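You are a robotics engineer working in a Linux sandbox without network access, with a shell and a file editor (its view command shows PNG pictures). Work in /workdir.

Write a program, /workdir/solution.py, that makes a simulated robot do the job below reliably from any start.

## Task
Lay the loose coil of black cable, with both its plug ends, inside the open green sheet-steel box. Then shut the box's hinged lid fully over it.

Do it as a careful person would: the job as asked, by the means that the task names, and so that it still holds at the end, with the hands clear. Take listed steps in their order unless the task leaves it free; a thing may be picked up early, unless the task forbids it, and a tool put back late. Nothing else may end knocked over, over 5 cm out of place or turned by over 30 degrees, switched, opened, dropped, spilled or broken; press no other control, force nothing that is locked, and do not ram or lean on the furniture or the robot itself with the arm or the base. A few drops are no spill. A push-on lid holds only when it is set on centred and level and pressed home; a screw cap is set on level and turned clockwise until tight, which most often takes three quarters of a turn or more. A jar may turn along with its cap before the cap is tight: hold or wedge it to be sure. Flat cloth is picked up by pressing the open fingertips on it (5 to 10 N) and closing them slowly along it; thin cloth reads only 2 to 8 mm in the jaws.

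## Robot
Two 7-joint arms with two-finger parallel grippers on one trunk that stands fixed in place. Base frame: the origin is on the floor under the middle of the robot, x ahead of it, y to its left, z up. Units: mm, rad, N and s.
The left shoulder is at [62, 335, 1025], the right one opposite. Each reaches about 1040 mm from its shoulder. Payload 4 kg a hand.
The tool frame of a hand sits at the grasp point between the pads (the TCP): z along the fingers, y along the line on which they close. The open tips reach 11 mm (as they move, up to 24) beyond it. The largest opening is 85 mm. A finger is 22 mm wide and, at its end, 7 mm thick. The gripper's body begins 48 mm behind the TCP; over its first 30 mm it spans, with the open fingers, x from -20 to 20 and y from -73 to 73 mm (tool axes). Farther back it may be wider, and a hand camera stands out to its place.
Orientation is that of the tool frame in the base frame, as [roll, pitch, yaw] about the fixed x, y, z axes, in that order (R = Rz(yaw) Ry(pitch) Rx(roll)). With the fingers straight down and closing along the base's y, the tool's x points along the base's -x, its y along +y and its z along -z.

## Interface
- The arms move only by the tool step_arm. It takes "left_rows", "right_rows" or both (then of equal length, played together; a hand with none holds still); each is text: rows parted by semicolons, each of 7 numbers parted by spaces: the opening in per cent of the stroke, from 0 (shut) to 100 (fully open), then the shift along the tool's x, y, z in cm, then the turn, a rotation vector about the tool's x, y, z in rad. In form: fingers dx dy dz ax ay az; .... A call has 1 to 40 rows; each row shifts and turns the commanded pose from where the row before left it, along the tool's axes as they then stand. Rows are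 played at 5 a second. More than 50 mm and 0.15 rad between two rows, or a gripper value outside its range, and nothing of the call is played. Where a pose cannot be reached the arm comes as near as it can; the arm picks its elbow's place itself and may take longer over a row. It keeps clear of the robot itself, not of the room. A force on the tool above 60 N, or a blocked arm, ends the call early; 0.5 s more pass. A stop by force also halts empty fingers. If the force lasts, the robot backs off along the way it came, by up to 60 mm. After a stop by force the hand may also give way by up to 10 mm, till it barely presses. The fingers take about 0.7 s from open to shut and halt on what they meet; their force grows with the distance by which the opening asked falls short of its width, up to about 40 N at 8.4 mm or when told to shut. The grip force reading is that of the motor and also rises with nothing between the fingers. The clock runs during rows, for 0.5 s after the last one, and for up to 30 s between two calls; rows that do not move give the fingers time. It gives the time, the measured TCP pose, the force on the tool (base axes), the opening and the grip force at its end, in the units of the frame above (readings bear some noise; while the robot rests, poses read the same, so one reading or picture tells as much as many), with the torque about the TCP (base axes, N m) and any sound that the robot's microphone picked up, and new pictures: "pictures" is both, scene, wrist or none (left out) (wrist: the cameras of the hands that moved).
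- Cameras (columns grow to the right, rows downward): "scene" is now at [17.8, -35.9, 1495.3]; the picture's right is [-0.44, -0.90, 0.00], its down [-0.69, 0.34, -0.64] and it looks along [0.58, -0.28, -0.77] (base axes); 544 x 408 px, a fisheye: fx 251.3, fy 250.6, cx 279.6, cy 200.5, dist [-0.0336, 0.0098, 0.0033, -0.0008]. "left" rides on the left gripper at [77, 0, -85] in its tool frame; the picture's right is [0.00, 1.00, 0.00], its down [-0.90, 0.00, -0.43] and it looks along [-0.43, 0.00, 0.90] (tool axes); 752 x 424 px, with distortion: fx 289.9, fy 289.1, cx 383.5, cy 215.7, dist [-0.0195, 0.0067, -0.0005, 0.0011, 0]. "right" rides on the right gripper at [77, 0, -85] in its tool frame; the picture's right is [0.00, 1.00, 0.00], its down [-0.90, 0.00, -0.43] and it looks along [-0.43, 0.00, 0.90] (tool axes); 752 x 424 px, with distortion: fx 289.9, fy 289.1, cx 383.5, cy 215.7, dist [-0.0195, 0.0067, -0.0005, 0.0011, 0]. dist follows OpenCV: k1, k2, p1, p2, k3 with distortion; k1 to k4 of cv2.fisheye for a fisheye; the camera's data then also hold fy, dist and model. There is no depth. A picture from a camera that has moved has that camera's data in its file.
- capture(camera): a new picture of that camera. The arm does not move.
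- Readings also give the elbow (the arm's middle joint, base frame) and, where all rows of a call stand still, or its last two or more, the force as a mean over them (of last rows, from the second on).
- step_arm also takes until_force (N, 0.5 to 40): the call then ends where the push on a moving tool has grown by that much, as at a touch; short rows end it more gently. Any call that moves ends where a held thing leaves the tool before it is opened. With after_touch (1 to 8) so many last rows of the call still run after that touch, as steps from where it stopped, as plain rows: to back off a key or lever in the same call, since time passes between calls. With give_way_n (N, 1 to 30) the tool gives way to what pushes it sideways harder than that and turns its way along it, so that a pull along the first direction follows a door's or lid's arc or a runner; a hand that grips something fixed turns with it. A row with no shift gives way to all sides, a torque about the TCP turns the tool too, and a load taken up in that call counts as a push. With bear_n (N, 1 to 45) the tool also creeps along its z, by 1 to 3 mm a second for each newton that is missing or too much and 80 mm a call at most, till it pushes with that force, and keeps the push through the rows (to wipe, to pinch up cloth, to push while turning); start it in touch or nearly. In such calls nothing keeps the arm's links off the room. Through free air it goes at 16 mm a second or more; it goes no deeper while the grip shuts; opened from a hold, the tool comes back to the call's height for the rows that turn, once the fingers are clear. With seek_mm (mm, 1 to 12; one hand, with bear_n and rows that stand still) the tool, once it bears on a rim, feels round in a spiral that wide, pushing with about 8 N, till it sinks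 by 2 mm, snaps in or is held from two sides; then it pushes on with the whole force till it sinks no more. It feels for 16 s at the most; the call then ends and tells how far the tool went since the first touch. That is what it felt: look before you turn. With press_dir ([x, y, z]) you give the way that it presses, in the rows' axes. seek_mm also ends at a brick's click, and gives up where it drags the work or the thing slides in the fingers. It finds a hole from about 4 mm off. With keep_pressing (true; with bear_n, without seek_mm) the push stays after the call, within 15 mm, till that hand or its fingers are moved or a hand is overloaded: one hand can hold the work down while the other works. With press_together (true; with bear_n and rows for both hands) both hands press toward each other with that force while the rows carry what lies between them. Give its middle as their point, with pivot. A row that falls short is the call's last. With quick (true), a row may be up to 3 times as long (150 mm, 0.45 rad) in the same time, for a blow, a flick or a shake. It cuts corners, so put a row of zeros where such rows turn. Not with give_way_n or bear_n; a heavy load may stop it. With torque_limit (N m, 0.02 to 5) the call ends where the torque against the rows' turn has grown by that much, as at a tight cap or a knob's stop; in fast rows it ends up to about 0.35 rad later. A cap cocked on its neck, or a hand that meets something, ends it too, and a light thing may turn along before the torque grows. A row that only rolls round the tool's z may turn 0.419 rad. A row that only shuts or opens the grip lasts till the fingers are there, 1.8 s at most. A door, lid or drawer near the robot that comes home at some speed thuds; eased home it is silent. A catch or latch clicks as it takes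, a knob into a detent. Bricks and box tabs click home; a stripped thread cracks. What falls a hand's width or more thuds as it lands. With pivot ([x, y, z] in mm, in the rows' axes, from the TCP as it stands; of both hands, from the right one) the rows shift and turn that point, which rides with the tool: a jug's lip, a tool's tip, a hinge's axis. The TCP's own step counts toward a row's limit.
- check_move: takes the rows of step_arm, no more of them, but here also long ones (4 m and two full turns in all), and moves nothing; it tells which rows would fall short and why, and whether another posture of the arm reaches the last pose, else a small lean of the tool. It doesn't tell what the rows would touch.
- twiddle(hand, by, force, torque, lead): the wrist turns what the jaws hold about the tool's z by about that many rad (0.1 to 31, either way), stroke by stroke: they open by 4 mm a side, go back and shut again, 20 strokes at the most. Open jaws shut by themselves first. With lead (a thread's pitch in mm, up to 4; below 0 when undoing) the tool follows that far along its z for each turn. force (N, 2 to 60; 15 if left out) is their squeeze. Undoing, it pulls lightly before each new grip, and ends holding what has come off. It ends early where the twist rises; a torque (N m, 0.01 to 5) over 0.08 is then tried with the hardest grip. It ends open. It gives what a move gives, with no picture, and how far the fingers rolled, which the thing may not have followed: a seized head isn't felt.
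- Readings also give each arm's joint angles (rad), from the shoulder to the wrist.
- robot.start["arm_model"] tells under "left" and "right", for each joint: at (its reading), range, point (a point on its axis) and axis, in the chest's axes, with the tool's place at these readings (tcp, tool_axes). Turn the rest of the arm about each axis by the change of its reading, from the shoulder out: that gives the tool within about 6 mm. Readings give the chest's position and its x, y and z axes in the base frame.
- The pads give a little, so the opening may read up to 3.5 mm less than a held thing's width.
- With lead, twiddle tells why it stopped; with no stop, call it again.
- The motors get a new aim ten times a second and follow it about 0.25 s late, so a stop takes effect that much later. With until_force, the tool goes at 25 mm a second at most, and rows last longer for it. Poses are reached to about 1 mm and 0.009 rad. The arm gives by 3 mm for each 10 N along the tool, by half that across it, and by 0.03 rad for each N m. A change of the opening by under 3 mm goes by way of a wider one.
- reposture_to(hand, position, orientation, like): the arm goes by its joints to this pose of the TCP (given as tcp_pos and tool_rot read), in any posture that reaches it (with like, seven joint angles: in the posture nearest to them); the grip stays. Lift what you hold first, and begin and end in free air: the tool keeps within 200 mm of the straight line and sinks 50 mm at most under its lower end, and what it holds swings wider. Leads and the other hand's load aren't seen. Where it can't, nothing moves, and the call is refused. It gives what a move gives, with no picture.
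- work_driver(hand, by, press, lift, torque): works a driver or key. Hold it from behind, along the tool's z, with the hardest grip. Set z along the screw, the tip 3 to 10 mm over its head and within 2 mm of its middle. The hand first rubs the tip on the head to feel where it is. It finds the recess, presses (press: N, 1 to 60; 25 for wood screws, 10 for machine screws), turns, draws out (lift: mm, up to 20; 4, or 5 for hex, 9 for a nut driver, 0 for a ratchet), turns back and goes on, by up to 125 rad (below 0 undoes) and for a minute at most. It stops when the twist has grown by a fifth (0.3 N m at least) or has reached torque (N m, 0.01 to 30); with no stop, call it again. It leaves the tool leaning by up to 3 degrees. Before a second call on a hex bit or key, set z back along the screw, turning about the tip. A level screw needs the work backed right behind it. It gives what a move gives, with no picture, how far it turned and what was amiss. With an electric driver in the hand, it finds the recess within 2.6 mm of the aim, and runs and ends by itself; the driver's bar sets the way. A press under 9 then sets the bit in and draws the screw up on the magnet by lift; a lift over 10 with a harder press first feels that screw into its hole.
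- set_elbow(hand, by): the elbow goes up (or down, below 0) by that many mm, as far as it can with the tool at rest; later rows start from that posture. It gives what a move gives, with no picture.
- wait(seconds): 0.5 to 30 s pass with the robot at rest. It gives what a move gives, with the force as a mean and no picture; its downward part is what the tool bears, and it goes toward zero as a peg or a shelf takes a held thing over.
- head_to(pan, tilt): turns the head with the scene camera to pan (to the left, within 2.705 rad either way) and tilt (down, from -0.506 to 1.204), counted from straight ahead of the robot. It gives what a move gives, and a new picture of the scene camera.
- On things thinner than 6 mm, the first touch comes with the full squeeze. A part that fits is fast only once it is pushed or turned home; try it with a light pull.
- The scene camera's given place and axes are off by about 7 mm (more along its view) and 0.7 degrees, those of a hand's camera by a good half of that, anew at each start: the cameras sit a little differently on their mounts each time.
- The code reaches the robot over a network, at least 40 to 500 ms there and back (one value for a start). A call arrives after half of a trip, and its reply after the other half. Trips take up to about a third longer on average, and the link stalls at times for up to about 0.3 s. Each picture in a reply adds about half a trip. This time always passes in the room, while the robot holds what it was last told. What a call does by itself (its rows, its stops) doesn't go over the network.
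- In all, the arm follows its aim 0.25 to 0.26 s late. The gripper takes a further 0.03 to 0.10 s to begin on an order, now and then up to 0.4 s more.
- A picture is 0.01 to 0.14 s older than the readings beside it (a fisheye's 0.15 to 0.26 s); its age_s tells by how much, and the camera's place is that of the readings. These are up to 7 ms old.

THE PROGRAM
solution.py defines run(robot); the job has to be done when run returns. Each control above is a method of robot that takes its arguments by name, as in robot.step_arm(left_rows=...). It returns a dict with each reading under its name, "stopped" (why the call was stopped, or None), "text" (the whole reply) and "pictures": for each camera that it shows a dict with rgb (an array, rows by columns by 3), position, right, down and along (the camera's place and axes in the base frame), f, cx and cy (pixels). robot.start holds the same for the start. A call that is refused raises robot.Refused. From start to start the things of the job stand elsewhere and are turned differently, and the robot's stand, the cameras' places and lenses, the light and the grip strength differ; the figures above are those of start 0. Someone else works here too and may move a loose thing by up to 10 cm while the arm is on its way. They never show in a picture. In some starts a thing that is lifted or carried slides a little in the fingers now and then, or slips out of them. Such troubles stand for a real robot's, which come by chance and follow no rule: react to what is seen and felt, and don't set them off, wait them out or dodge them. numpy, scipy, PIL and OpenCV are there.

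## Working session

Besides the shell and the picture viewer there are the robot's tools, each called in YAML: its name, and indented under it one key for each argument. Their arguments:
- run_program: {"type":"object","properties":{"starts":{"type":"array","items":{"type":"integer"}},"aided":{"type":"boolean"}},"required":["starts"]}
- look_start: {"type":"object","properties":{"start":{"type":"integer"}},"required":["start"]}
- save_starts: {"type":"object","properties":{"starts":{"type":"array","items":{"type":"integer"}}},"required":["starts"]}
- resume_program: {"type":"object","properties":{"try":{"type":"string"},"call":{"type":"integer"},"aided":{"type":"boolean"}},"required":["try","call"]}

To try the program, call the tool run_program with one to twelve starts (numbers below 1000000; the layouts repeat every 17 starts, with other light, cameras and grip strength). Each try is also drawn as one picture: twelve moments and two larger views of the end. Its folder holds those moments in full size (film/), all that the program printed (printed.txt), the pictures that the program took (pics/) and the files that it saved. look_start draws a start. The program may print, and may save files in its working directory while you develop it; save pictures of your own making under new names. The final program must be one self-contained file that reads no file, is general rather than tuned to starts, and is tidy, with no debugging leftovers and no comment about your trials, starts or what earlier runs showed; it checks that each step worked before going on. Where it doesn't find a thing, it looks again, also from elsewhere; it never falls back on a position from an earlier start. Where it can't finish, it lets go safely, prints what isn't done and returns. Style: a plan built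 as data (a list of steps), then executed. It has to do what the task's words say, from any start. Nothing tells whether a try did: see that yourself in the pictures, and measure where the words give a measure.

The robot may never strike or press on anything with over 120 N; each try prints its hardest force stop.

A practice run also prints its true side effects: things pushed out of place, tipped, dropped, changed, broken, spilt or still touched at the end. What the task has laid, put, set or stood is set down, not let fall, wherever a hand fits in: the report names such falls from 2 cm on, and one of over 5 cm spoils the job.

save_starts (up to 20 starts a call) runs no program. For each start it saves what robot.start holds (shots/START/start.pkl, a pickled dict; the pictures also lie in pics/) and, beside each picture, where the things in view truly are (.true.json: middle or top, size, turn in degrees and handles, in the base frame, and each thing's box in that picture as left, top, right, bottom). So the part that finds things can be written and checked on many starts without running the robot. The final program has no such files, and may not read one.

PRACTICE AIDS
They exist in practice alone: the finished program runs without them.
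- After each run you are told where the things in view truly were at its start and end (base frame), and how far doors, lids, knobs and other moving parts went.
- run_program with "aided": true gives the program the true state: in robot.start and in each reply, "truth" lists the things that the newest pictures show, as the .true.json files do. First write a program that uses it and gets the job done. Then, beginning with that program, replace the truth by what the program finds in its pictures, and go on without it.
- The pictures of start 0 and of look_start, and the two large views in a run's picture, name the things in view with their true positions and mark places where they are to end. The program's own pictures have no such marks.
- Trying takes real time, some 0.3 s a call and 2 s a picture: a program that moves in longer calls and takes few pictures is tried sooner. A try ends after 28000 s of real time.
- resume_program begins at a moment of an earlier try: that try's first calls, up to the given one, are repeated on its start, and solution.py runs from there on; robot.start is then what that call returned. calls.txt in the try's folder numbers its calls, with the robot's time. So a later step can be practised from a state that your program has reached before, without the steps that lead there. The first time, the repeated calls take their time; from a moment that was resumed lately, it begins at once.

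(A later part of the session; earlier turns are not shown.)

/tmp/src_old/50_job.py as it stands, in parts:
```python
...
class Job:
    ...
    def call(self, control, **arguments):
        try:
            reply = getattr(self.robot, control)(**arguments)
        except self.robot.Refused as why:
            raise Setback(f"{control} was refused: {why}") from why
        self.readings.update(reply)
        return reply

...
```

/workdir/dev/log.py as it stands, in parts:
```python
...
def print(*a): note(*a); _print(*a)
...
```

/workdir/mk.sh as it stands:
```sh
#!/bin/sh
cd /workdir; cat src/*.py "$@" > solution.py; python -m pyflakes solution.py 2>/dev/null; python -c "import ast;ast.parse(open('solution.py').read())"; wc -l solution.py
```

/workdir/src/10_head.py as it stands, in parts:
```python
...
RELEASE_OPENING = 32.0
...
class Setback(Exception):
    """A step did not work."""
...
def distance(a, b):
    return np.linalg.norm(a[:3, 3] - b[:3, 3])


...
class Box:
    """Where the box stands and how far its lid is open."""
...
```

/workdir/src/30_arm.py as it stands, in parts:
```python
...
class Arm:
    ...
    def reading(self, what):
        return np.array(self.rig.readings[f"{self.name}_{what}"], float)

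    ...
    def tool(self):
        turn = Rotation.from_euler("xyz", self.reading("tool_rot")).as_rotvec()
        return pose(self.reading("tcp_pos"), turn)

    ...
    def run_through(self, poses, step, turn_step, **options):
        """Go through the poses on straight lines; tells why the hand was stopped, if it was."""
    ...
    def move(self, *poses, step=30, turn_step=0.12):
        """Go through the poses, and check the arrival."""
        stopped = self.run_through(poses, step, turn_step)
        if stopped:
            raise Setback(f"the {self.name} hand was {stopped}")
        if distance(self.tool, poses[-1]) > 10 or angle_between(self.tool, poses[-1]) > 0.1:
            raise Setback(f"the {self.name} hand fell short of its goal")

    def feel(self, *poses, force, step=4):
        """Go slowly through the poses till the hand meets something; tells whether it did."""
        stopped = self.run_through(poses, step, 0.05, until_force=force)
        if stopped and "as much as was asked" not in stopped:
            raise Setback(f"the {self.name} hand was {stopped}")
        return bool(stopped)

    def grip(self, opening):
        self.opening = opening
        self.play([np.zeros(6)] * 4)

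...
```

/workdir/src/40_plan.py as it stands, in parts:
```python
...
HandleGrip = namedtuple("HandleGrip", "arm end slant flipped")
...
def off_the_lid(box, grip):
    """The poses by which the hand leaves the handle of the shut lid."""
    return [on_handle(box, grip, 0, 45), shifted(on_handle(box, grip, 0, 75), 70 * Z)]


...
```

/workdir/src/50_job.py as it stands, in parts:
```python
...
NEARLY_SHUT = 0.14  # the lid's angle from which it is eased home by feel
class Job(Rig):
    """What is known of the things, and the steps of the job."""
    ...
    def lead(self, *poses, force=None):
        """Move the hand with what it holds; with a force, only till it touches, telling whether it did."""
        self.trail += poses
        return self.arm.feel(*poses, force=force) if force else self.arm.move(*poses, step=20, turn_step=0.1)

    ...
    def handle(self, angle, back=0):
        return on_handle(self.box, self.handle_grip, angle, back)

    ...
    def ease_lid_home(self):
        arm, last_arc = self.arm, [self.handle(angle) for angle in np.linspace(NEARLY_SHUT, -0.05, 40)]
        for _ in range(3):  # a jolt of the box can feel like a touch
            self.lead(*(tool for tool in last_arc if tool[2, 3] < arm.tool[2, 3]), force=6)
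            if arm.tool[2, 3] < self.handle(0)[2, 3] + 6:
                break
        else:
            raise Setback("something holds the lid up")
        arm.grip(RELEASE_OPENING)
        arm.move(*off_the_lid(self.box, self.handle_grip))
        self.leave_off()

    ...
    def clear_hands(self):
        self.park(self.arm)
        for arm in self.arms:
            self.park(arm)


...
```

```bash
cd /workdir && cat lg.sh; ./lg.sh 035_start110 | cut -c1-230 | tail -62
```

```text
#!/bin/sh
# compact log view: lg.sh run [grep pattern]
cut -c1-230 /workdir/runs/$1/log.txt | sed 's/ q\[[^]]*\]//; s/stopped in row \([0-9]*\) ([a-z]* hand): the force on the tool changed by as much as was asked/TOUCH r\1/; s/\.0\([],)]\)/\1/g' | grep -E "${2:-.}"
 15   47.7 pinch_cable r [468, -37.5, 806] w14.3 F[-0.2, 0.1, -0.5]  
 16   48.9 lift_cable r [468.1, -38, 830.9] w14.3 F[0.5, 0.6, -0.5]  
 17   57.0 carry_cable r [456.4, 7.4, 903.1] w14.3 F[-1.1, 0.4, -0.5]  
 18        aim_into_box PIC right None None None
      > fit_cable score 0.87 coil 0.54 plugs 0.61 at [490.5 -25.7 886.4] yaw -45 tilt 2 0.5s
 19   67.8 set_cable_down r [570, -104.7, 901.1] w14.3 F[0, 0.2, 0.5]  
 20   76.0 set_cable_down r [603.9, -138.9, 810.6] w14.3 F[0, -1.1, -0.8] TOUCH r37 
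 21   77.0 set_cable_down r [604.1, -139, 811.5] w14.3 F[0.1, 0.3, 0]  
 22   78.8 set_cable_down r [603.9, -138.9, 811.3] w32.4 F[0.2, 0, -0.5]  
 23   80.3 set_cable_down r [603.5, -139.6, 909.5] w32.4 F[-0.2, 0.5, 0.4]  
 24        check_cable PIC right None None None
      > locate_cable score 1.23 coil 0.77 plugs 0.59 at [ 641.2 -172.1  788.5] yaw -47 tilt 0 1.5s
 25   87.0 reach_for_handle r [546.6, -162.5, 1116.5] w32.4 F[1, -0.4, 0]  
 26   90.6 reach_for_handle r [373, -499.7, 1140.3] w32.4 F[0, -0.5, 0.3]  
 27  105.7 reach_for_handle l [622, 102.6, 1119] w85.5 F[-0.1, 0.5, 0]  
 28  107.7 reach_for_handle l [620, 102, 943.8] w50.6 F[0.3, -0.5, -0.4]  
 29        reach_for_handle PIC left None None None
      > fit_box score 0.53 [ 625.6 -152.4  779.8] yaw 314.5 lid 105.3 0.6s
 30  111.1 reach_for_handle l [661.1, 35.3, 954.1] w50.6 F[0.9, 0.3, -0.4]  
 31        reach_for_handle PIC left None None None
      > fit_box score 0.51 [ 627.1 -152.7  778.3] yaw 315.0 lid 104.0 1.2s
 32  114.8 reach_for_handle l [681.6, -9.5, 958.2] w50.6 F[0.2, -0.2, 0.5]  
 33  117.2 grip_handle l [694.4, -37.2, 960.9] w50.6 F[-0.3, 0.2, 0.5]  
 34  120.1 grip_handle l [695.4, -36.8, 961.7] w7.8 F[-2, -0.3, -0.8]  
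 35  127.9 lower_lid l [577, -157.1, 901] w7.8 F[1.8, 0.9, -2.1]  
 36  134.6 ease_lid_home l [571.8, -159.4, 890.2] w7.8 F[-0.5, -1.6, -0.2] TOUCH r29 ['heard: thud']
 37  136.6 ease_lid_home l [572.6, -159.7, 890.2] w7.8 F[0.8, -0.8, -0.1] TOUCH r6 
 38  139.8 ease_lid_home l [572.4, -159.7, 889.9] w7.8 F[-0.1, -1.3, 1.3] TOUCH r12 
Could not ease the lid home: something holds the lid up.
 39  149.4 let_go l [630.8, -99.2, 971.8] w7.8 F[-1.8, -0.3, 4.4]  
 40  154.0 let_go l [696, -33.6, 962.6] w7.8 F[2, 0, 2.6]  
 41  156.7 let_go l [694.4, -35.8, 959.5] w32.6 F[0.4, -1.4, -0.9]  
 42  158.3 let_go l [668.2, 18.1, 954.1] w32.6 F[0.1, -0.6, -0.2]  
 43  160.6 look_at_lid l [668.7, 19.6, 1118.3] w32.6 F[-0.8, 0.9, -0.3]  
 44  168.6 look_at_lid l [587, -76.2, 1119] w32.6 F[-0.7, -0.1, 0]  
 45  170.0 look_at_lid l [584.4, -76.9, 1039.7] w84.9 F[-0.5, -0.1, -0.1]  
 46        look_at_lid PIC left None None None
      > fit_lid [ 627.7 -146.3  778.3] yaw 313.9 lid 101.6 6.4s
Could not see the lid shut: it stands open by 102 degrees.
 47  180.4 reach_for_handle l [587.5, -76, 1118.6] w84.9 F[0.7, -0.3, 0.6]  
 48  188.9 reach_for_handle l [604, 97.1, 1118] w84.9 F[0.1, -0.5, -0.3]  
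 49  190.9 reach_for_handle l [604.3, 97.8, 955.7] w50.0 F[0.5, -0.2, 0.1]  
 50        reach_for_handle PIC left None None None
      > fit_box score 0.55 [ 631.6 -146.8  778.8] yaw 315.5 lid 102.7 0.8s
 51  194.7 reach_for_handle l [647.4, 30.8, 961.8] w50.0 F[-0.3, -0.7, 0.4]  
 52        reach_for_handle PIC left None None None
      > fit_box score 0.53 [ 631.2 -146.2  779.6] yaw 315.2 lid 102.7 1.4s
 53  198.9 reach_for_handle l [677.3, -10.6, 962.4] w50.0 F[1, 0.3, -0.3]  
 54  201.3 grip_handle l [690.1, -35.3, 963.8] w50.0 F[0.1, 0.3, -0.3]  
 55  203.4 grip_handle l [690, -34.9, 963.7] w8.2 F[0.1, 0.6, 0]  
 56  211.2 lower_lid l [578.8, -149.4, 896.9] w8.2 F[0.9, -1.3, -1.5]  
 57  218.5 ease_lid_home l [574.6, -152.9, 884.5] w8.2 F[0, -0.8, 1.1] TOUCH r32 ['heard: thud']
 58  220.4 ease_lid_home l [574.6, -152.7, 884.4] w32.5 F[0.3, -0.7, -1.1]  
 59  222.2 ease_lid_home l [523.2, -101.8, 965.9] w32.5 F[0.1, -0.7, 0.2]  
 60  224.4 look_at_lid l [523.2, -102, 1119.8] w32.5 F[0.7, -0.1, 1]  
 61  231.9 look_at_lid l [590, -69.7, 1119.2] w32.5 F[0.2, 0, 0.6]  
 62  233.2 look_at_lid l [590, -69.2, 1043.2] w85.3 F[0.2, -0.8, 0.8]  
 63        look_at_lid PIC left None None None
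      > fit_lid [ 632.8 -141.3  779.6] yaw 315.0 lid 2.8 5.9s
 64  242.4 clear_hands l [592.1, -69.3, 1117.9] w85.3 F[-0.1, -0.6, 0.3]  
 65  246.1 clear_hands l [373, 499.9, 1140.6] w85.3 F[0.3, 0.5, -0.9]  
The cable lies in the box and the lid is shut.
```

```bash
cd /workdir && ./lg.sh 035_start106 | cut -c1-230 | tail -34
```

```text
 28   74.7 set_cable_down l [571.4, -32.2, 901.2] w14.0 F[0.4, -0.3, -0.2]  
 29   82.7 set_cable_down l [604.9, -66.7, 812.4] w14.0 F[0.6, 0, 1.4] TOUCH r37 
 30   83.6 set_cable_down l [605.1, -66.7, 812.8] w14.0 F[0.4, 0.2, 0.9]  
 31   85.2 set_cable_down l [605.1, -66.7, 812.7] w31.6 F[0.1, -0.8, 0.3]  
 32   86.8 set_cable_down l [605.4, -65.1, 911.5] w31.6 F[-1, 0.4, -0.1]  
 33        check_cable PIC left None None None
      > locate_cable score 1.13 coil 0.71 plugs 0.60 at [ 641.9 -102.2  786.6] yaw -52 tilt 0 1.5s
 34   92.5 reach_for_handle l [485.6, 23.9, 1113.6] w31.6 F[-0.9, -0.2, -0.3]  
 35  106.2 reach_for_handle l [624.7, 175.9, 1116.4] w31.6 F[0.2, -0.2, -0.5]  
 36  108.2 reach_for_handle l [624.4, 174.4, 942.9] w49.9 F[0, 0.5, 0.3]  
 37        reach_for_handle PIC left None None None
      > fit_box score 0.60 [623.  -82.  777.2] yaw 315.0 lid 104.8 0.6s
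 38  111.4 reach_for_handle l [657.8, 104.9, 951.7] w49.9 F[0.3, 0.4, 0.4]  
 39        reach_for_handle PIC left None None None
      > fit_box score 0.56 [623.1 -81.4 777.3] yaw 314.9 lid 105.0 1.3s
 40  115.2 reach_for_handle l [678, 60.4, 956.6] w49.9 F[-0.1, 0.8, -0.7]  
 41  117.4 grip_handle l [691, 36.4, 959.8] w49.9 F[-0.1, 0.1, 0.2]  
 42  119.4 grip_handle l [691, 36.7, 959.6] w8.1 F[-0.8, -0.9, 0.2]  
 43  127.1 lower_lid l [571.8, -83, 899] w8.1 F[-1.8, 0, 1.3]  
 44  133.1 ease_lid_home l [567.6, -90.4, 889.9] w8.1 F[-1.1, -0.8, 0.8] TOUCH r26 
 45  135.1 ease_lid_home l [568.1, -88.1, 889.6] w8.1 F[0, -0.9, 0.5] TOUCH r7 
 46  137.4 ease_lid_home l [568.9, -87.6, 889.6] w8.1 F[-0.3, -1.4, 1] TOUCH r8 
Could not ease the lid home: something holds the lid up.
 47  139.1 let_go l [569, -87, 889.4] w8.1 F[-1, 0, 1.4] TOUCH r4 
 48  140.7 let_go l [569.2, -88, 889.5] w32.8 F[0.7, 0.6, -0.2]  
 49  142.0 let_go l [528.9, -45.6, 911.5] w32.8 F[-0.4, -0.1, -0.1]  
 50  144.4 look_at_lid l [530.5, -47, 1116] w32.8 F[-0.5, 0.3, 0.5]  
 51  152.0 look_at_lid l [561.8, -20, 1117.2] w32.8 F[0.4, 0.5, -0.3]  
 52  153.2 look_at_lid l [558.9, -19.1, 1039] w85.5 F[-0.2, 0.8, -0.4]  
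 53        look_at_lid PIC left None None None
      > fit_lid [624.6 -83.1 777.3] yaw 314.9 lid 1.3 4.6s
 54  160.3 clear_hands l [562.4, -18.8, 1118.3] w85.5 F[0.3, 0.8, 0.7]  
 55  164.3 clear_hands l [373.5, 499.6, 1140.4] w85.5 F[0.1, 0.4, 0.3]  
The cable lies in the box and the lid is shut.
```

View /workdir/runs/035_start110/film.png

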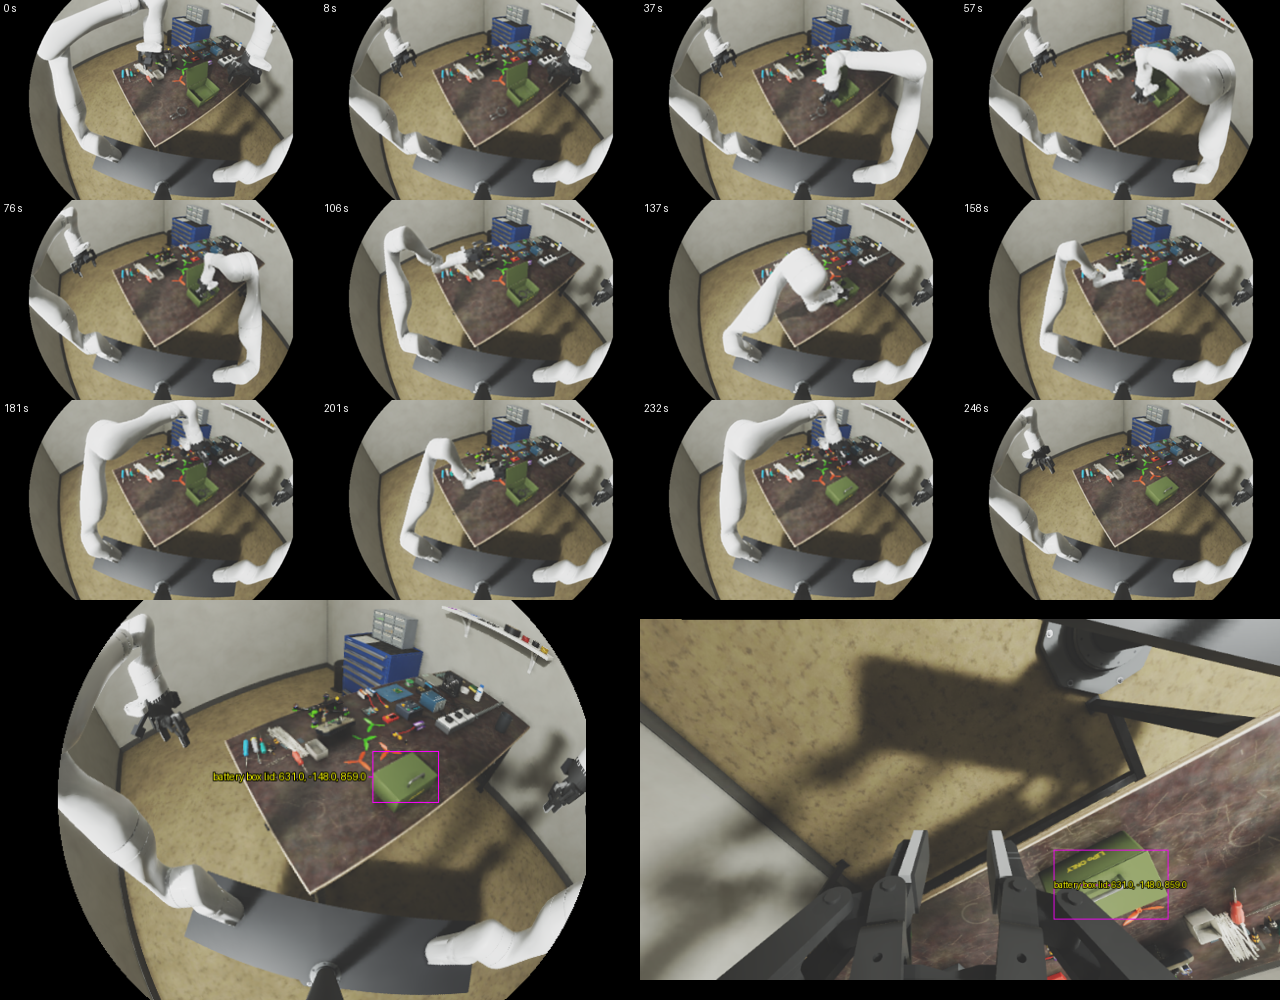

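```bash
cd /workdir && ./lg.sh 035_start108 | cut -c1-200 | sed -n 18,72p
```

```text
 13        reach_for_cable PIC right None None None
      > follow_cable score 1.27 coil 0.80 plugs 0.60 at [394.5  51.1 784.8] yaw 61 tilt 0 0.7s
 14   46.0 pinch_cable r [370.6, 9.9, 826.8] w36.5 F[0.5, 0, -0.2]  
 15        pinch_cable PIC right None None None
      > follow_cable score 1.09 coil 0.68 plugs 0.60 at [394.2  51.1 784.8] yaw 60 tilt 0 0.6s
 16   50.4 pinch_cable r [370.9, 9.3, 802.9] w36.5 F[-0.7, -0.7, 0.7] TOUCH r8 
 17   51.4 pinch_cable r [371.1, 9.6, 805.2] w36.5 F[0.1, -0.4, -0.2]  
 18   53.4 pinch_cable r [371, 9.5, 805.1] w14.4 F[-1.6, 0.6, 0.1]  
 19   54.5 lift_cable r [370.4, 9.5, 830.6] w14.4 F[1.4, 0.8, -0.5]  
 20   59.6 carry_cable r [500, 24.7, 832.1] w0.1 F[0.2, 0.3, -0.7] stopped in row 22 (right hand): the held thing left the tool 
Could not carry the cable: the right hand was stopped in row 22 (right hand): the held thing left the tool; the commanded pose is now the measured one.
 21   61.5 let_go r [499.2, 24.4, 831.6] w31.9 F[0.6, 0.7, -0.3]  
 22   62.9 let_go r [499.6, 24.8, 892] w31.9 F[0.6, -0.5, -0.1]  
 23        find_cable PIC right None None None
      > locate_cable score 1.32 coil 0.83 plugs 0.60 at [510.2  10.8 784.8] yaw -15 tilt 0 1.7s
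      > plan_transfer right around 180 lean 0.00 IN turn 0.5 goal tilt 0.00 2.2s
 24   69.7 reach_for_cable r [461.6, 23.1, 878.3] w36.4 F[-0.4, 0.5, 0]  
 25        reach_for_cable PIC right None None None
      > follow_cable score 1.17 coil 0.73 plugs 0.60 at [512.4   9.6 784.8] yaw -11 tilt 0 0.8s
 26   73.4 pinch_cable r [464.1, 19.1, 828] w36.4 F[0.4, -0.8, -0.9]  
 27        pinch_cable PIC right None None None
      > follow_cable score 0.92 coil 0.58 plugs 0.60 at [511.7  12.  784.8] yaw -15 tilt 0 0.5s
 28   78.1 pinch_cable r [464.5, 19.1, 802.9] w36.4 F[0.6, 0.5, -0.2] TOUCH r9 
 29   79.0 pinch_cable r [465.1, 18, 805] w36.4 F[0.5, -0.1, 0]  
 30   81.2 pinch_cable r [464.8, 19.1, 805.8] w14.3 F[0.3, 0, 0.6]  
 31   82.5 lift_cable r [465.7, 19, 830] w0.0 F[-0.3, 0.2, -0.5]  
Could not lift the cable: the cable is not in the fingers.
 32   84.5 let_go r [465.5, 19, 829.8] w32.1 F[0, -0.5, -0.5]  
 33   86.1 let_go r [464.9, 18.6, 889.7] w32.1 F[0, -1, -0.3]  
 34        find_cable PIC right None None None
      > locate_cable score 1.28 coil 0.80 plugs 0.60 at [514.8  12.8 784.8] yaw -10 tilt 0 1.6s
      > plan_transfer right around 180 lean 0.00 IN turn 0.6 goal tilt 0.00 2.3s
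 35   92.6 reach_for_cable r [467, 22.8, 878.3] w35.9 F[0.4, -1.2, -0.5]  
 36        reach_for_cable PIC right None None None
      > follow_cable score 1.18 coil 0.74 plugs 0.64 at [516.9  11.5 784.8] yaw -7 tilt 0 0.6s
 37   95.9 pinch_cable r [467.7, 17.7, 827.8] w35.9 F[-0.9, 0, 0.1]  
 38        pinch_cable PIC right None None None
      > follow_cable score 0.85 coil 0.56 plugs 0.50 at [514.6  13.6 784.8] yaw -10 tilt 0 0.7s
 39  100.8 pinch_cable r [468.7, 16.2, 803.2] w35.9 F[0, -1.2, 0.3] TOUCH r9 
 40  101.8 pinch_cable r [469.3, 16.8, 805.7] w35.9 F[0.6, -0.1, 0.7]  
 41  103.7 pinch_cable r [469.4, 16.7, 805.4] w14.1 F[-0.3, 0, 0.4]  
 42  104.9 lift_cable r [469, 16.5, 831.4] w14.1 F[-0.3, 0.6, -1.6]  
 43  107.9 carry_cable r [528.2, 8.7, 902.3] w14.1 F[-0.3, 0, -0.9]  
 44        aim_into_box PIC right None None None
      > fit_cable score 0.87 coil 0.55 plugs 0.60 at [562.5 -25.6 884.8] yaw -45 tilt 4 0.6s
 45  118.8 set_cable_down r [642.1, -104.3, 899.9] w14.1 F[1, -0.7, -0.4]  
 46  126.7 set_cable_down r [672.3, -134.2, 811.4] w14.1 F[-0.6, -0.1, -1] TOUCH r35 
 47  127.7 set_cable_down r [672.6, -135.6, 812.1] w14.1 F[-0.8, -0.4, -0.6]  
 48  129.4 set_cable_down r [672.7, -135.3, 812.4] w32.4 F[-0.4, -0.6, -0.4]  
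 49  131.0 set_cable_down r [673.9, -133.9, 908.1] w32.4 F[-0.2, -1, -1.1]  
 50        check_cable PIC right None None None
      > locate_cable score 1.19 coil 0.76 plugs 0.56 at [ 708.7 -169.8  787.8] yaw -47 tilt 0 1.1s
 51  136.4 reach_for_handle r [541.4, -177.6, 1116.7] w32.4 F[0.5, 0.6, -0.5]  
 52  139.9 reach_for_handle r [374.2, -499.6, 1140.3] w32.4 F[0.6, -0.5, 0]  
 53  155.2 reach_for_handle l [691.8, 104.3, 1117.7] w85.0 F[0.1, 0.1, 0.1]  
```

```bash
cd /workdir && cat > dev/thud.py <<'EOF'
import re,glob,sys,numpy as np
for d in sorted(sum((glob.glob(f'runs/{r}_start*') for r in sys.argv[1:]),[])):
    L=open(d+'/log.txt').read().split('\n'); box=None; grip=None
    for l in L:
        m=re.search(r'fit_box score \S+ \[\s*([-\d.]+)\s+([-\d.]+)\s+([-\d.]+)\s*\] yaw (\S+) lid (\S+)',l)
        if m: box=np.array(m.groups(),float)
        m=re.search(r'(grip_handle|lower_lid|ease_lid_home) (\w) \[([^]]*)\] w(\S+) F\[([^]]*)\]',l)
        if m:
            p=np.array(m[3].split(','),float); F=np.array(m[5].split(','),float)
            if m[1]=='grip_handle': grip=(p,F,m[4])
            if m[1]=='lower_lid': low=(p,F)
            if m[1]=='ease_lid_home' and 'in row' in l:
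                yb=np.array([.707,.707,0]); xb=np.array([.707,-.707,0])
                print(d[5:],'over %.1f'%(p[2]-box[2]-104.9),'z %.1f'%p[2],'row',re.search(r'in row (\d+)',l)[1],'THUD' if 'thud' in l else '    ','w',m[4],'lowF x%.1f y%.1f z%.1f'%(low[1]@xb,low[1]@yb,low[1][2]),'dy %.1f dx %.1f'%((p-low[0])@yb,(p-low[0])@xb),'box',box[:3],box[4])
EOF
python dev/thud.py 013 035
```

```text
013_start10 over 2.9 z 887.0 row 32      w 7.7 lowF x0.1 y-1.2 z-0.1 dy -3.3 dx 0.8 box [ 695.7 -153.8  779.2] 104.2
013_start11 over 2.3 z 887.7 row 36 THUD w 8.0 lowF x1.5 y-0.8 z0.4 dy -2.1 dx 2.1 box [ 692.5 -153.4  780.5] 105.3
013_start12 over 2.6 z 889.8 row 33 THUD w 7.7 lowF x-1.6 y-1.9 z0.2 dy -1.8 dx 3.3 box [694.  -85.  782.3] 106.1
013_start13 over 2.8 z 887.0 row 34      w 7.8 lowF x-0.1 y0.0 z-0.2 dy -7.1 dx -0.4 box [693.8 -82.7 779.3] 104.9
013_start14 over 1.1 z 885.0 row 37      w 8.2 lowF x-0.9 y3.0 z-1.0 dy -5.6 dx 0.6 box [ 727.9 -117.9  779. ] 104.4
013_start15 over -0.2 z 884.5 row 38 THUD w 8.1 lowF x-0.7 y-1.7 z-0.1 dy -2.5 dx 1.0 box [695.  -84.7 779.8] 104.5
013_start16 over 4.8 z 887.5 row 31      w 8.2 lowF x0.1 y-0.2 z-0.1 dy -4.5 dx -0.1 box [ 659.8 -118.4  777.8] 104.2
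013_start17 over -1.0 z 884.2 row 39      w 8.2 lowF x-1.0 y0.7 z-1.5 dy -4.3 dx -0.4 box [ 694.3 -156.3  780.3] 104.5
013_start18 over -0.4 z 886.0 row 38 THUD w 8.0 lowF x0.9 y-2.2 z-0.8 dy -5.7 dx 0.4 box [ 656.2 -120.2  781.5] 105.8
013_start19 over -1.3 z 885.5 row 38 THUD w 8.0 lowF x2.3 y-1.3 z-0.4 dy -3.5 dx 2.3 box [ 657.6 -122.   781.9] 105.0
013_start20 over 3.8 z 887.6 row 34      w 8.1 lowF x-0.2 y-1.8 z0.2 dy -5.0 dx 1.2 box [694.3 -84.2 778.9] 104.8
013_start21 over 5.1 z 889.5 row 30      w 7.9 lowF x1.3 y-0.0 z0.4 dy -5.6 dx 0.1 box [622.5 -81.2 779.5] 105.5
035_start100 over 0.9 z 886.7 row 37 THUD w 8.0 lowF x-0.8 y-1.6 z-0.5 dy -3.4 dx 1.3 box [693.3 -84.6 780.9] 105.6
035_start101 over 3.0 z 887.0 row 34      w 8.0 lowF x-1.2 y-1.3 z0.8 dy -4.1 dx 0.0 box [ 658.9 -118.1  779.1] 104.0
035_start103 over 3.9 z 887.7 row 31 THUD w 7.9 lowF x0.8 y-1.3 z-0.5 dy -4.3 dx 1.6 box [ 658.2 -119.   778.9] 104.9
035_start104 over 2.1 z 887.7 row 33      w 7.7 lowF x-1.0 y-2.3 z0.9 dy -3.9 dx 0.8 box [ 658.1 -118.1  780.7] 105.2
035_start105 over 2.5 z 885.8 row 34      w 8.2 lowF x2.3 y0.8 z0.5 dy -5.3 dx 1.1 box [693.4 -83.7 778.4] 104.6
035_start106 over 7.7 z 889.9 row 26      w 8.1 lowF x-1.3 y-1.3 z1.3 dy -8.2 dx 2.3 box [623.1 -81.4 777.3] 105.0
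035_start106 over 7.4 z 889.6 row 7      w 8.1 lowF x-1.3 y-1.3 z1.3 dy -6.2 dx 1.0 box [623.1 -81.4 777.3] 105.0
035_start106 over 7.4 z 889.6 row 8      w 8.1 lowF x-1.3 y-1.3 z1.3 dy -5.3 dx 1.2 box [623.1 -81.4 777.3] 105.0
035_start107 over 4.5 z 888.3 row 34      w 8.1 lowF x1.1 y0.4 z-0.3 dy -4.4 dx -0.3 box [ 659.8 -118.8  778.9] 105.1
035_start108 over -0.6 z 883.7 row 40 THUD w 7.8 lowF x0.6 y-2.2 z-0.2 dy -5.2 dx -1.1 box [ 693.1 -155.7  779.4] 104.1
035_start109 over 1.0 z 887.3 row 34      w 7.8 lowF x-0.2 y-0.5 z-0.8 dy -3.0 dx -0.2 box [622.7 -83.6 781.4] 104.6
035_start110 over 7.0 z 890.2 row 29 THUD w 7.8 lowF x0.6 y1.9 z-2.1 dy -5.3 dx -2.1 box [ 627.1 -152.7  778.3] 104.0
035_start110 over 7.0 z 890.2 row 6      w 7.8 lowF x0.6 y1.9 z-2.1 dy -4.9 dx -1.3 box [ 627.1 -152.7  778.3] 104.0
035_start110 over 6.7 z 889.9 row 12      w 7.8 lowF x0.6 y1.9 z-2.1 dy -5.1 dx -1.4 box [ 627.1 -152.7  778.3] 104.0
035_start110 over -0.0 z 884.5 row 32 THUD w 8.2 lowF x1.6 y-0.3 z-1.5 dy -5.4 dx -0.5 box [ 631.2 -146.2  779.6] 102.7
035_start111 over -0.3 z 886.3 row 36      w 8.4 lowF x0.5 y-2.3 z0.8 dy -1.8 dx 3.3 box [691.  -83.6 781.7] 105.9
```

```bash
cd /workdir && python - <<'EOF'
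def sub(path,a,b):
    s=open(path).read(); assert s.count(a)==1,(path,a,s.count(a)); open(path,'w').write(s.replace(a,b))
sub('src/50_job.py','''np.linspace(NEARLY_SHUT, -0.05, 40)]
        for _ in range(3):  # a jolt of the box can feel like a touch
            self.lead(*(tool for tool in last_arc if tool[2, 3] < arm.tool[2, 3]), force=6)
            if arm.tool[2, 3] < self.handle(0)[2, 3] + 6:
                break
        else:
            raise Setback("something holds the lid up")
''','''np.linspace(NEARLY_SHUT, -0.08, 40)]
        for _ in range(2):  # a jolt of the box can feel like a touch
            self.lead(*(tool for tool in last_arc if tool[2, 3] < arm.tool[2, 3]), force=6)
            short = arm.tool[2, 3] - self.handle(0)[2, 3]
            if short < 6:
                break
        if short > 12:
            raise Setback("something holds the lid up")
''')
EOF
./lg.sh 035_start100 | cut -c1-170 | tail -18; cat dev/force.py; ls runs | tr '\n' ' ' | tail -c 600
cat > dev/ease.py <<'EOF'
def run(robot):
    np.set_printoptions(precision=1,suppress=True,linewidth=200)
    job=Job(robot); arm=job.arm=job.arms[1]; arm.opening=0
    job.box=Box(693.3,-84.6,780.9,np.radians(315),np.radians(105.6))
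    job.handle_grip=HandleGrip(arm,-1.0,0.35,False)
    print('off',distance(arm.tool,job.handle(0.14)))
    for a in np.arange(0.14,-0.07,-0.015):
        hit=arm.feel(*(job.handle(a-d) for d in (0.005,0.01,0.015)),force=6)
        heard=[l for l in job.readings['text'].split('\n') if l.startswith('heard')]
        F=arm.reading('wrist_force'); M=arm.reading('moment')
        r=job.call('capture',camera='left'); T={}
        for t in r['truth']: T.setdefault(t['name'],{}).update(t)
        b=T.get('steel battery box',{}); l=T.get('battery box lid',{})
        print('%.3f'%(a-0.015),arm.tool[:3,3],F,M*10,'lid',l.get('now'),l.get('centre'),'box',b.get('centre') or b.get('top'),b.get('yaw'),b.get('tilt'),hit,heard)
        if hit: break
EOF
./mk.sh dev/ease.py
```

```text
 38  121.4 reach_for_handle l [726.8, 101.9, 954.5] w50.6 F[0.1, -0.1, -0.9]  
 39        reach_for_handle PIC left None None None
      > fit_box score 0.56 [693.3 -84.6 780.9] yaw -45.1 lid 105.6 1.3s
 40  125.4 reach_for_handle l [750.7, 60.5, 959.8] w50.6 F[0.3, -0.3, 0.3]  
 41  127.7 grip_handle l [761.9, 31.8, 962] w50.6 F[0.7, -0.9, 0.3]  
 42  130.4 grip_handle l [761.8, 31.7, 961.3] w8.0 F[0.2, 0.1, 0.3]  
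 43  138.1 lower_lid l [641.4, -88.3, 904.6] w8.0 F[-1.7, -0.5, -0.5]  
 44  146.1 ease_lid_home l [639.9, -91.6, 886.7] w8.0 F[0.7, -0.5, -1.2] TOUCH r37 ['heard: thud']
 45  148.6 ease_lid_home l [639.9, -91.9, 885.7] w32.1 F[0.4, 0.4, -0.4]  
 46  150.2 ease_lid_home l [587.5, -40.9, 979.5] w32.1 F[0.7, -0.1, -0.2]  
 47  152.2 look_at_lid l [586.6, -42.2, 1122.3] w32.1 F[-0.7, -0.2, 0.6]  
 48  159.0 look_at_lid l [631.8, -23.3, 1121.2] w32.1 F[-0.2, 0, -0.3]  
 49  160.2 look_at_lid l [633.3, -24.1, 1040.9] w85.3 F[-0.6, 0.9, 0]  
 50        look_at_lid PIC left None None None
      > fit_lid [694.2 -82.7 780.9] yaw -44.7 lid -0.0 5.9s
 51  169.3 clear_hands l [632.1, -20.1, 1122] w85.3 F[-0.5, -0.3, -0.5]  
 52  172.8 clear_hands l [373.8, 499.7, 1140.4] w85.3 F[0.1, -0.1, 0.4]  
The cable lies in the box and the lid is shut.
_hg=handle_grips; _init=Job.__init__
def handle_grips(arms,box):
    G=list(_hg(arms,box)); want={(693,-85):0.6,(728,-120):0.35,(622,-156):0.9}
    s=want[min(want,key=lambda k:np.hypot(*(box.values[:2]-k)))]; note('slant',s,[(g.arm.name,g.slant,g.flipped) for g in G])
    return [g for g in G if g.slant==s and g.flipped]
def _i(self,robot): _init(self,robot); self.laid=True
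Job.__init__=_i
tart5 012_start6 012_start7 012_start8 012_start9 013_start10 013_start11 013_start12 013_start13 013_start14 013_start15 013_start16 013_start17 013_start18 013_start19 013_start20 013_start21 014_start12 015_start27 016_start19 017_start23 018_start20 019_start19 020_start20 021_start19 022_start25 023_start33 024_start22 025_start12 026_start14 027_start12 028_start14 029_start8 030_start12 031_start12 032_start12 033_start8 034_start12 035_start100 035_start101 035_start102 035_start103 035_start104 035_start105 035_start106 035_start107 035_start108 035_start109 035_start110 035_start111 1315 solution.py
```

resume_program:
  try: "035_start100"
  call: 43
  aided: true

```text
start 100: the program ran to its end; ended at 156 s after 24 calls; force stops 0; side effects: tin lid is still touched; picture: runs/036_start100/film.png
truly, at the start (base frame, mm): coiled cable middle [369.0, 168.0, 787.0], turned 7.0 degrees; steel battery box top [693.0, -85.0, 783.0], turned -45.0 degrees; battery box lid middle [759.0, -19.0, 927.0], turned to 105.0 degrees (shut 0.0, open 105.0)
truly, at the end (base frame, mm): battery box lid middle [691.0, -86.0, 859.0], turned to -0.0 degrees (shut 0.0, open 105.0); steel battery box middle [693.0, -84.0, 817.0], turned -45.0 degrees; orange left-turning propeller middle [796.0, 89.0, 783.0], turned -126.0 degrees; orange right-turning propeller middle [886.0, -22.0, 783.0], turned -89.0 degrees; capacitor middle [970.0, -92.0, 790.0], turned -125.0 degrees; green left-turning propeller middle [924.0, 87.0, 783.0], turned -163.0 degrees; spare battery connector middle [1001.0, -64.0, 784.0], turned 176.0 degrees; purple battery plug middle [1018.0, -44.0, 784.0], turned 141.0 degrees; purple standoff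 middle [1032.0, -35.0, 783.0], turned 135.0 degrees; white parts tray middle [815.0, 283.0, 797.0], turned 137.0 degrees; battery lead middle [1052.0, -95.0, 790.0]; battery lead middle [1057.0, -91.0, 790.0]; beeper switch middle [907.0, 251.0, 854.0], turned to -16.0 degrees (shut -16.0, open 16.0); transmitter model wheel middle [954.0, 216.0, 847.0], turned to -0.0 degrees (shut 0.0, open 360.0); arm switch middle [993.0, 173.0, 854.0], turned to -16.0 degrees (shut -16.0, open 16.0)
truly, parts that move: battery box lid turns from 0 (shut) to 105 (open) degrees: 105 at the start, 0 to 105 on the way, -0 at the end; transmitter model wheel turns from 0 (shut) to 360 (open) degrees: -0 at the start, -0 to -0 on the way, -0 at the end; roll stick turns from 0 (shut) to 22 (open) degrees: -0 at the start, -0 to -0 on the way, -0 at the end; yaw stick turns from 0 (shut) to 22 (open) degrees: -0 at the start, -0 to -0 on the way, -0 at the end; beeper switch turns from -16 (shut) to 16 (open) degrees: -16 at the start, -16 to -16 on the way, -16 at the end; arm switch turns from -16 (shut) to 16 (open) degrees: -16 at the start, -16 to -16 on the way, -16 at the end
off 2.579851866075432
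0.125 [640.2 -89.5 901.5] [-0.7 -2.4  0.3] [ 0.8 -0.7 -2.3] lid 7.4 [692.0, -87.0, 868.0] box [692.0, -86.0, 817.0] -46.0 0 False []
0.110 [641.2 -88.8 897.6] [-0.8 -2.6  1. ] [ 1.5  0.2 -1.6] lid 5.5 [693.0, -85.0, 866.0] box [694.0, -83.0, 817.0] -45.0 0 False []
0.095 [640.9 -88.7 896.4] [-0.8 -0.4 -0.1] [-0.7 -2.3 -0.7] lid 4.9 [693.0, -84.0, 865.0] box [694.0, -83.0, 817.0] -45.0 0 False []
0.080 [639.  -90.6 894.7] [ 1.8  1.4 -2.5] [-1.   0.2  0.4] lid 4.1 [691.0, -86.0, 864.0] box [693.0, -84.0, 817.0] -45.0 0 False []
0.065 [639.  -91.6 894. ] [-1.4  1.7 -1.1] [0.5 1.2 0.6] lid 3.7 [692.0, -86.0, 864.0] box [693.0, -85.0, 817.0] -45.0 0 False []
0.050 [639.7 -91.5 891.9] [-1.8 -0.8 -0.5] [-0.8 -0.6  0. ] lid 2.6 [693.0, -86.0, 862.0] box [694.0, -85.0, 817.0] -45.0 0 False []
0.035 [638.8 -91.5 890.3] [ 1.8 -1.5 -0.7] [ 0.7 -1.3 -0.5] lid 1.8 [692.0, -86.0, 861.0] box [694.0, -84.0, 817.0] -45.0 0 False []
0.020 [637.2 -91.9 888. ] [ 1.6 -1.4 -2.3] [-0.5 -0.8 -0.2] lid 0.8 [691.0, -86.0, 860.0] box [692.0, -84.0, 817.0] -45.0 0 False []
0.005 [637.6 -92.  886.7] [-1.4 -1.1 -0.8] [-0.8 -0.9 -0.6] lid 0.1 [691.0, -86.0, 859.0] box [693.0, -84.0, 817.0] -45.0 0 False []
-0.010 [637.6 -92.1 886.7] [3.3 1.5 1.7] [-1.2  0.4  0.1] lid -0.0 [691.0, -86.0, 859.0] box [693.0, -84.0, 817.0] -45.0 0 False []
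-0.025 [637.5 -92.1 886.5] [0.  1.9 7. ] [-1.4  0.9  1.7] lid -0.0 [691.0, -86.0, 859.0] box [693.0, -84.0, 817.0] -45.0 0 False []
-0.040 [637.4 -92.1 886.5] [-0.3  2.5 -0.7] [-1.5 -1.4  2.4] lid -0.0 [691.0, -86.0, 859.0] box [693.0, -84.0, 817.0] -45.0 0 True []
```

```bash
cd /workdir && cat > dev/ease.py <<'EOF'
def run(robot):
    np.set_printoptions(precision=1,suppress=True,linewidth=200)
    job=Job(robot); arm=job.arm=job.arms[1]; arm.opening=0
    job.box=Box(693.3,-84.6,780.9,np.radians(315),np.radians(105.6))
    job.handle_grip=HandleGrip(arm,-1.0,0.35,False)
    heard=[]; call=job.call
    def c(*a,**k):
        r=call(*a,**k); heard.extend(l[7:] for l in r['text'].split('\n') if l.startswith('heard')); return r
    job.call=c
    def arc(n,top=0.14): return [job.handle(a) for a in np.linspace(top,-0.08,n)]
    def short():
        P=arc(42)
        for i in range(0,42,3):
            if arm.feel(*P[i:i+3],force=5): break
    V={'40':lambda:arm.feel(*arc(40),force=6),
       '12':lambda:arm.feel(*arc(12),force=6),
       'slow':lambda:(arm.move(job.handle(0.06)),arm.feel(*[job.handle(a) for a in np.linspace(0.06,-0.05,40)],force=6)),
       'short':short,
       'give':lambda:arm.run_through(arc(40),4,0.05,until_force=6,give_way_n=1.5),
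       'plain':lambda:arm.run_through([job.handle(a) for a in np.linspace(0.14,-0.03,40)],4,0.05)}
    for name,f in V.items():
        out=[]
        for k in range(6):
            arm.move(job.handle(0.5),job.handle(0.3),job.handle(0.14)); heard.clear()
            try: f()
            except Setback as e: out.append(str(e)[:80]); break
            out.append('%s%.0f'%('T' if heard else '-',arm.tool[2,3]))
        print(name,*out)
    arm.grip(RELEASE_OPENING); arm.move(*off_the_lid(job.box,job.handle_grip)); job.clear_hands()
EOF
./mk.sh dev/ease.py
```

```text
1329 solution.py
```

resume_program:
  try: "035_start100"
  call: 43

```text
start 100: the program ran to its end; ended at 503 s after 136 calls; force stops 0; side effects: none; picture: runs/037_start100/film.png
truly, at the start (base frame, mm): coiled cable middle [369.0, 168.0, 787.0], turned 7.0 degrees; steel battery box top [693.0, -85.0, 783.0], turned -45.0 degrees; battery box lid middle [759.0, -19.0, 927.0], turned to 105.0 degrees (shut 0.0, open 105.0)
truly, at the end (base frame, mm): battery box lid middle [695.0, -89.0, 859.0], turned to -0.0 degrees (shut 0.0, open 105.0)
truly, parts that move: battery box lid turns from 0 (shut) to 105 (open) degrees: 105 at the start, 0 to 105 on the way, -0 at the end
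40 -886 -887 -887 -887 -887 -888
12 -888 T888 T888 T888 T888 -888
slow -888 -888 T888 -888 -888 -889
short -889 T888 -889 T889 T889 -889
give T889 -889 -889 -890 -890 -889
plain -889 -889 T889 -888 -888 -888
```

```bash
cd /workdir && ./mk.sh dev/log.py
```

```text
1351 solution.py
```

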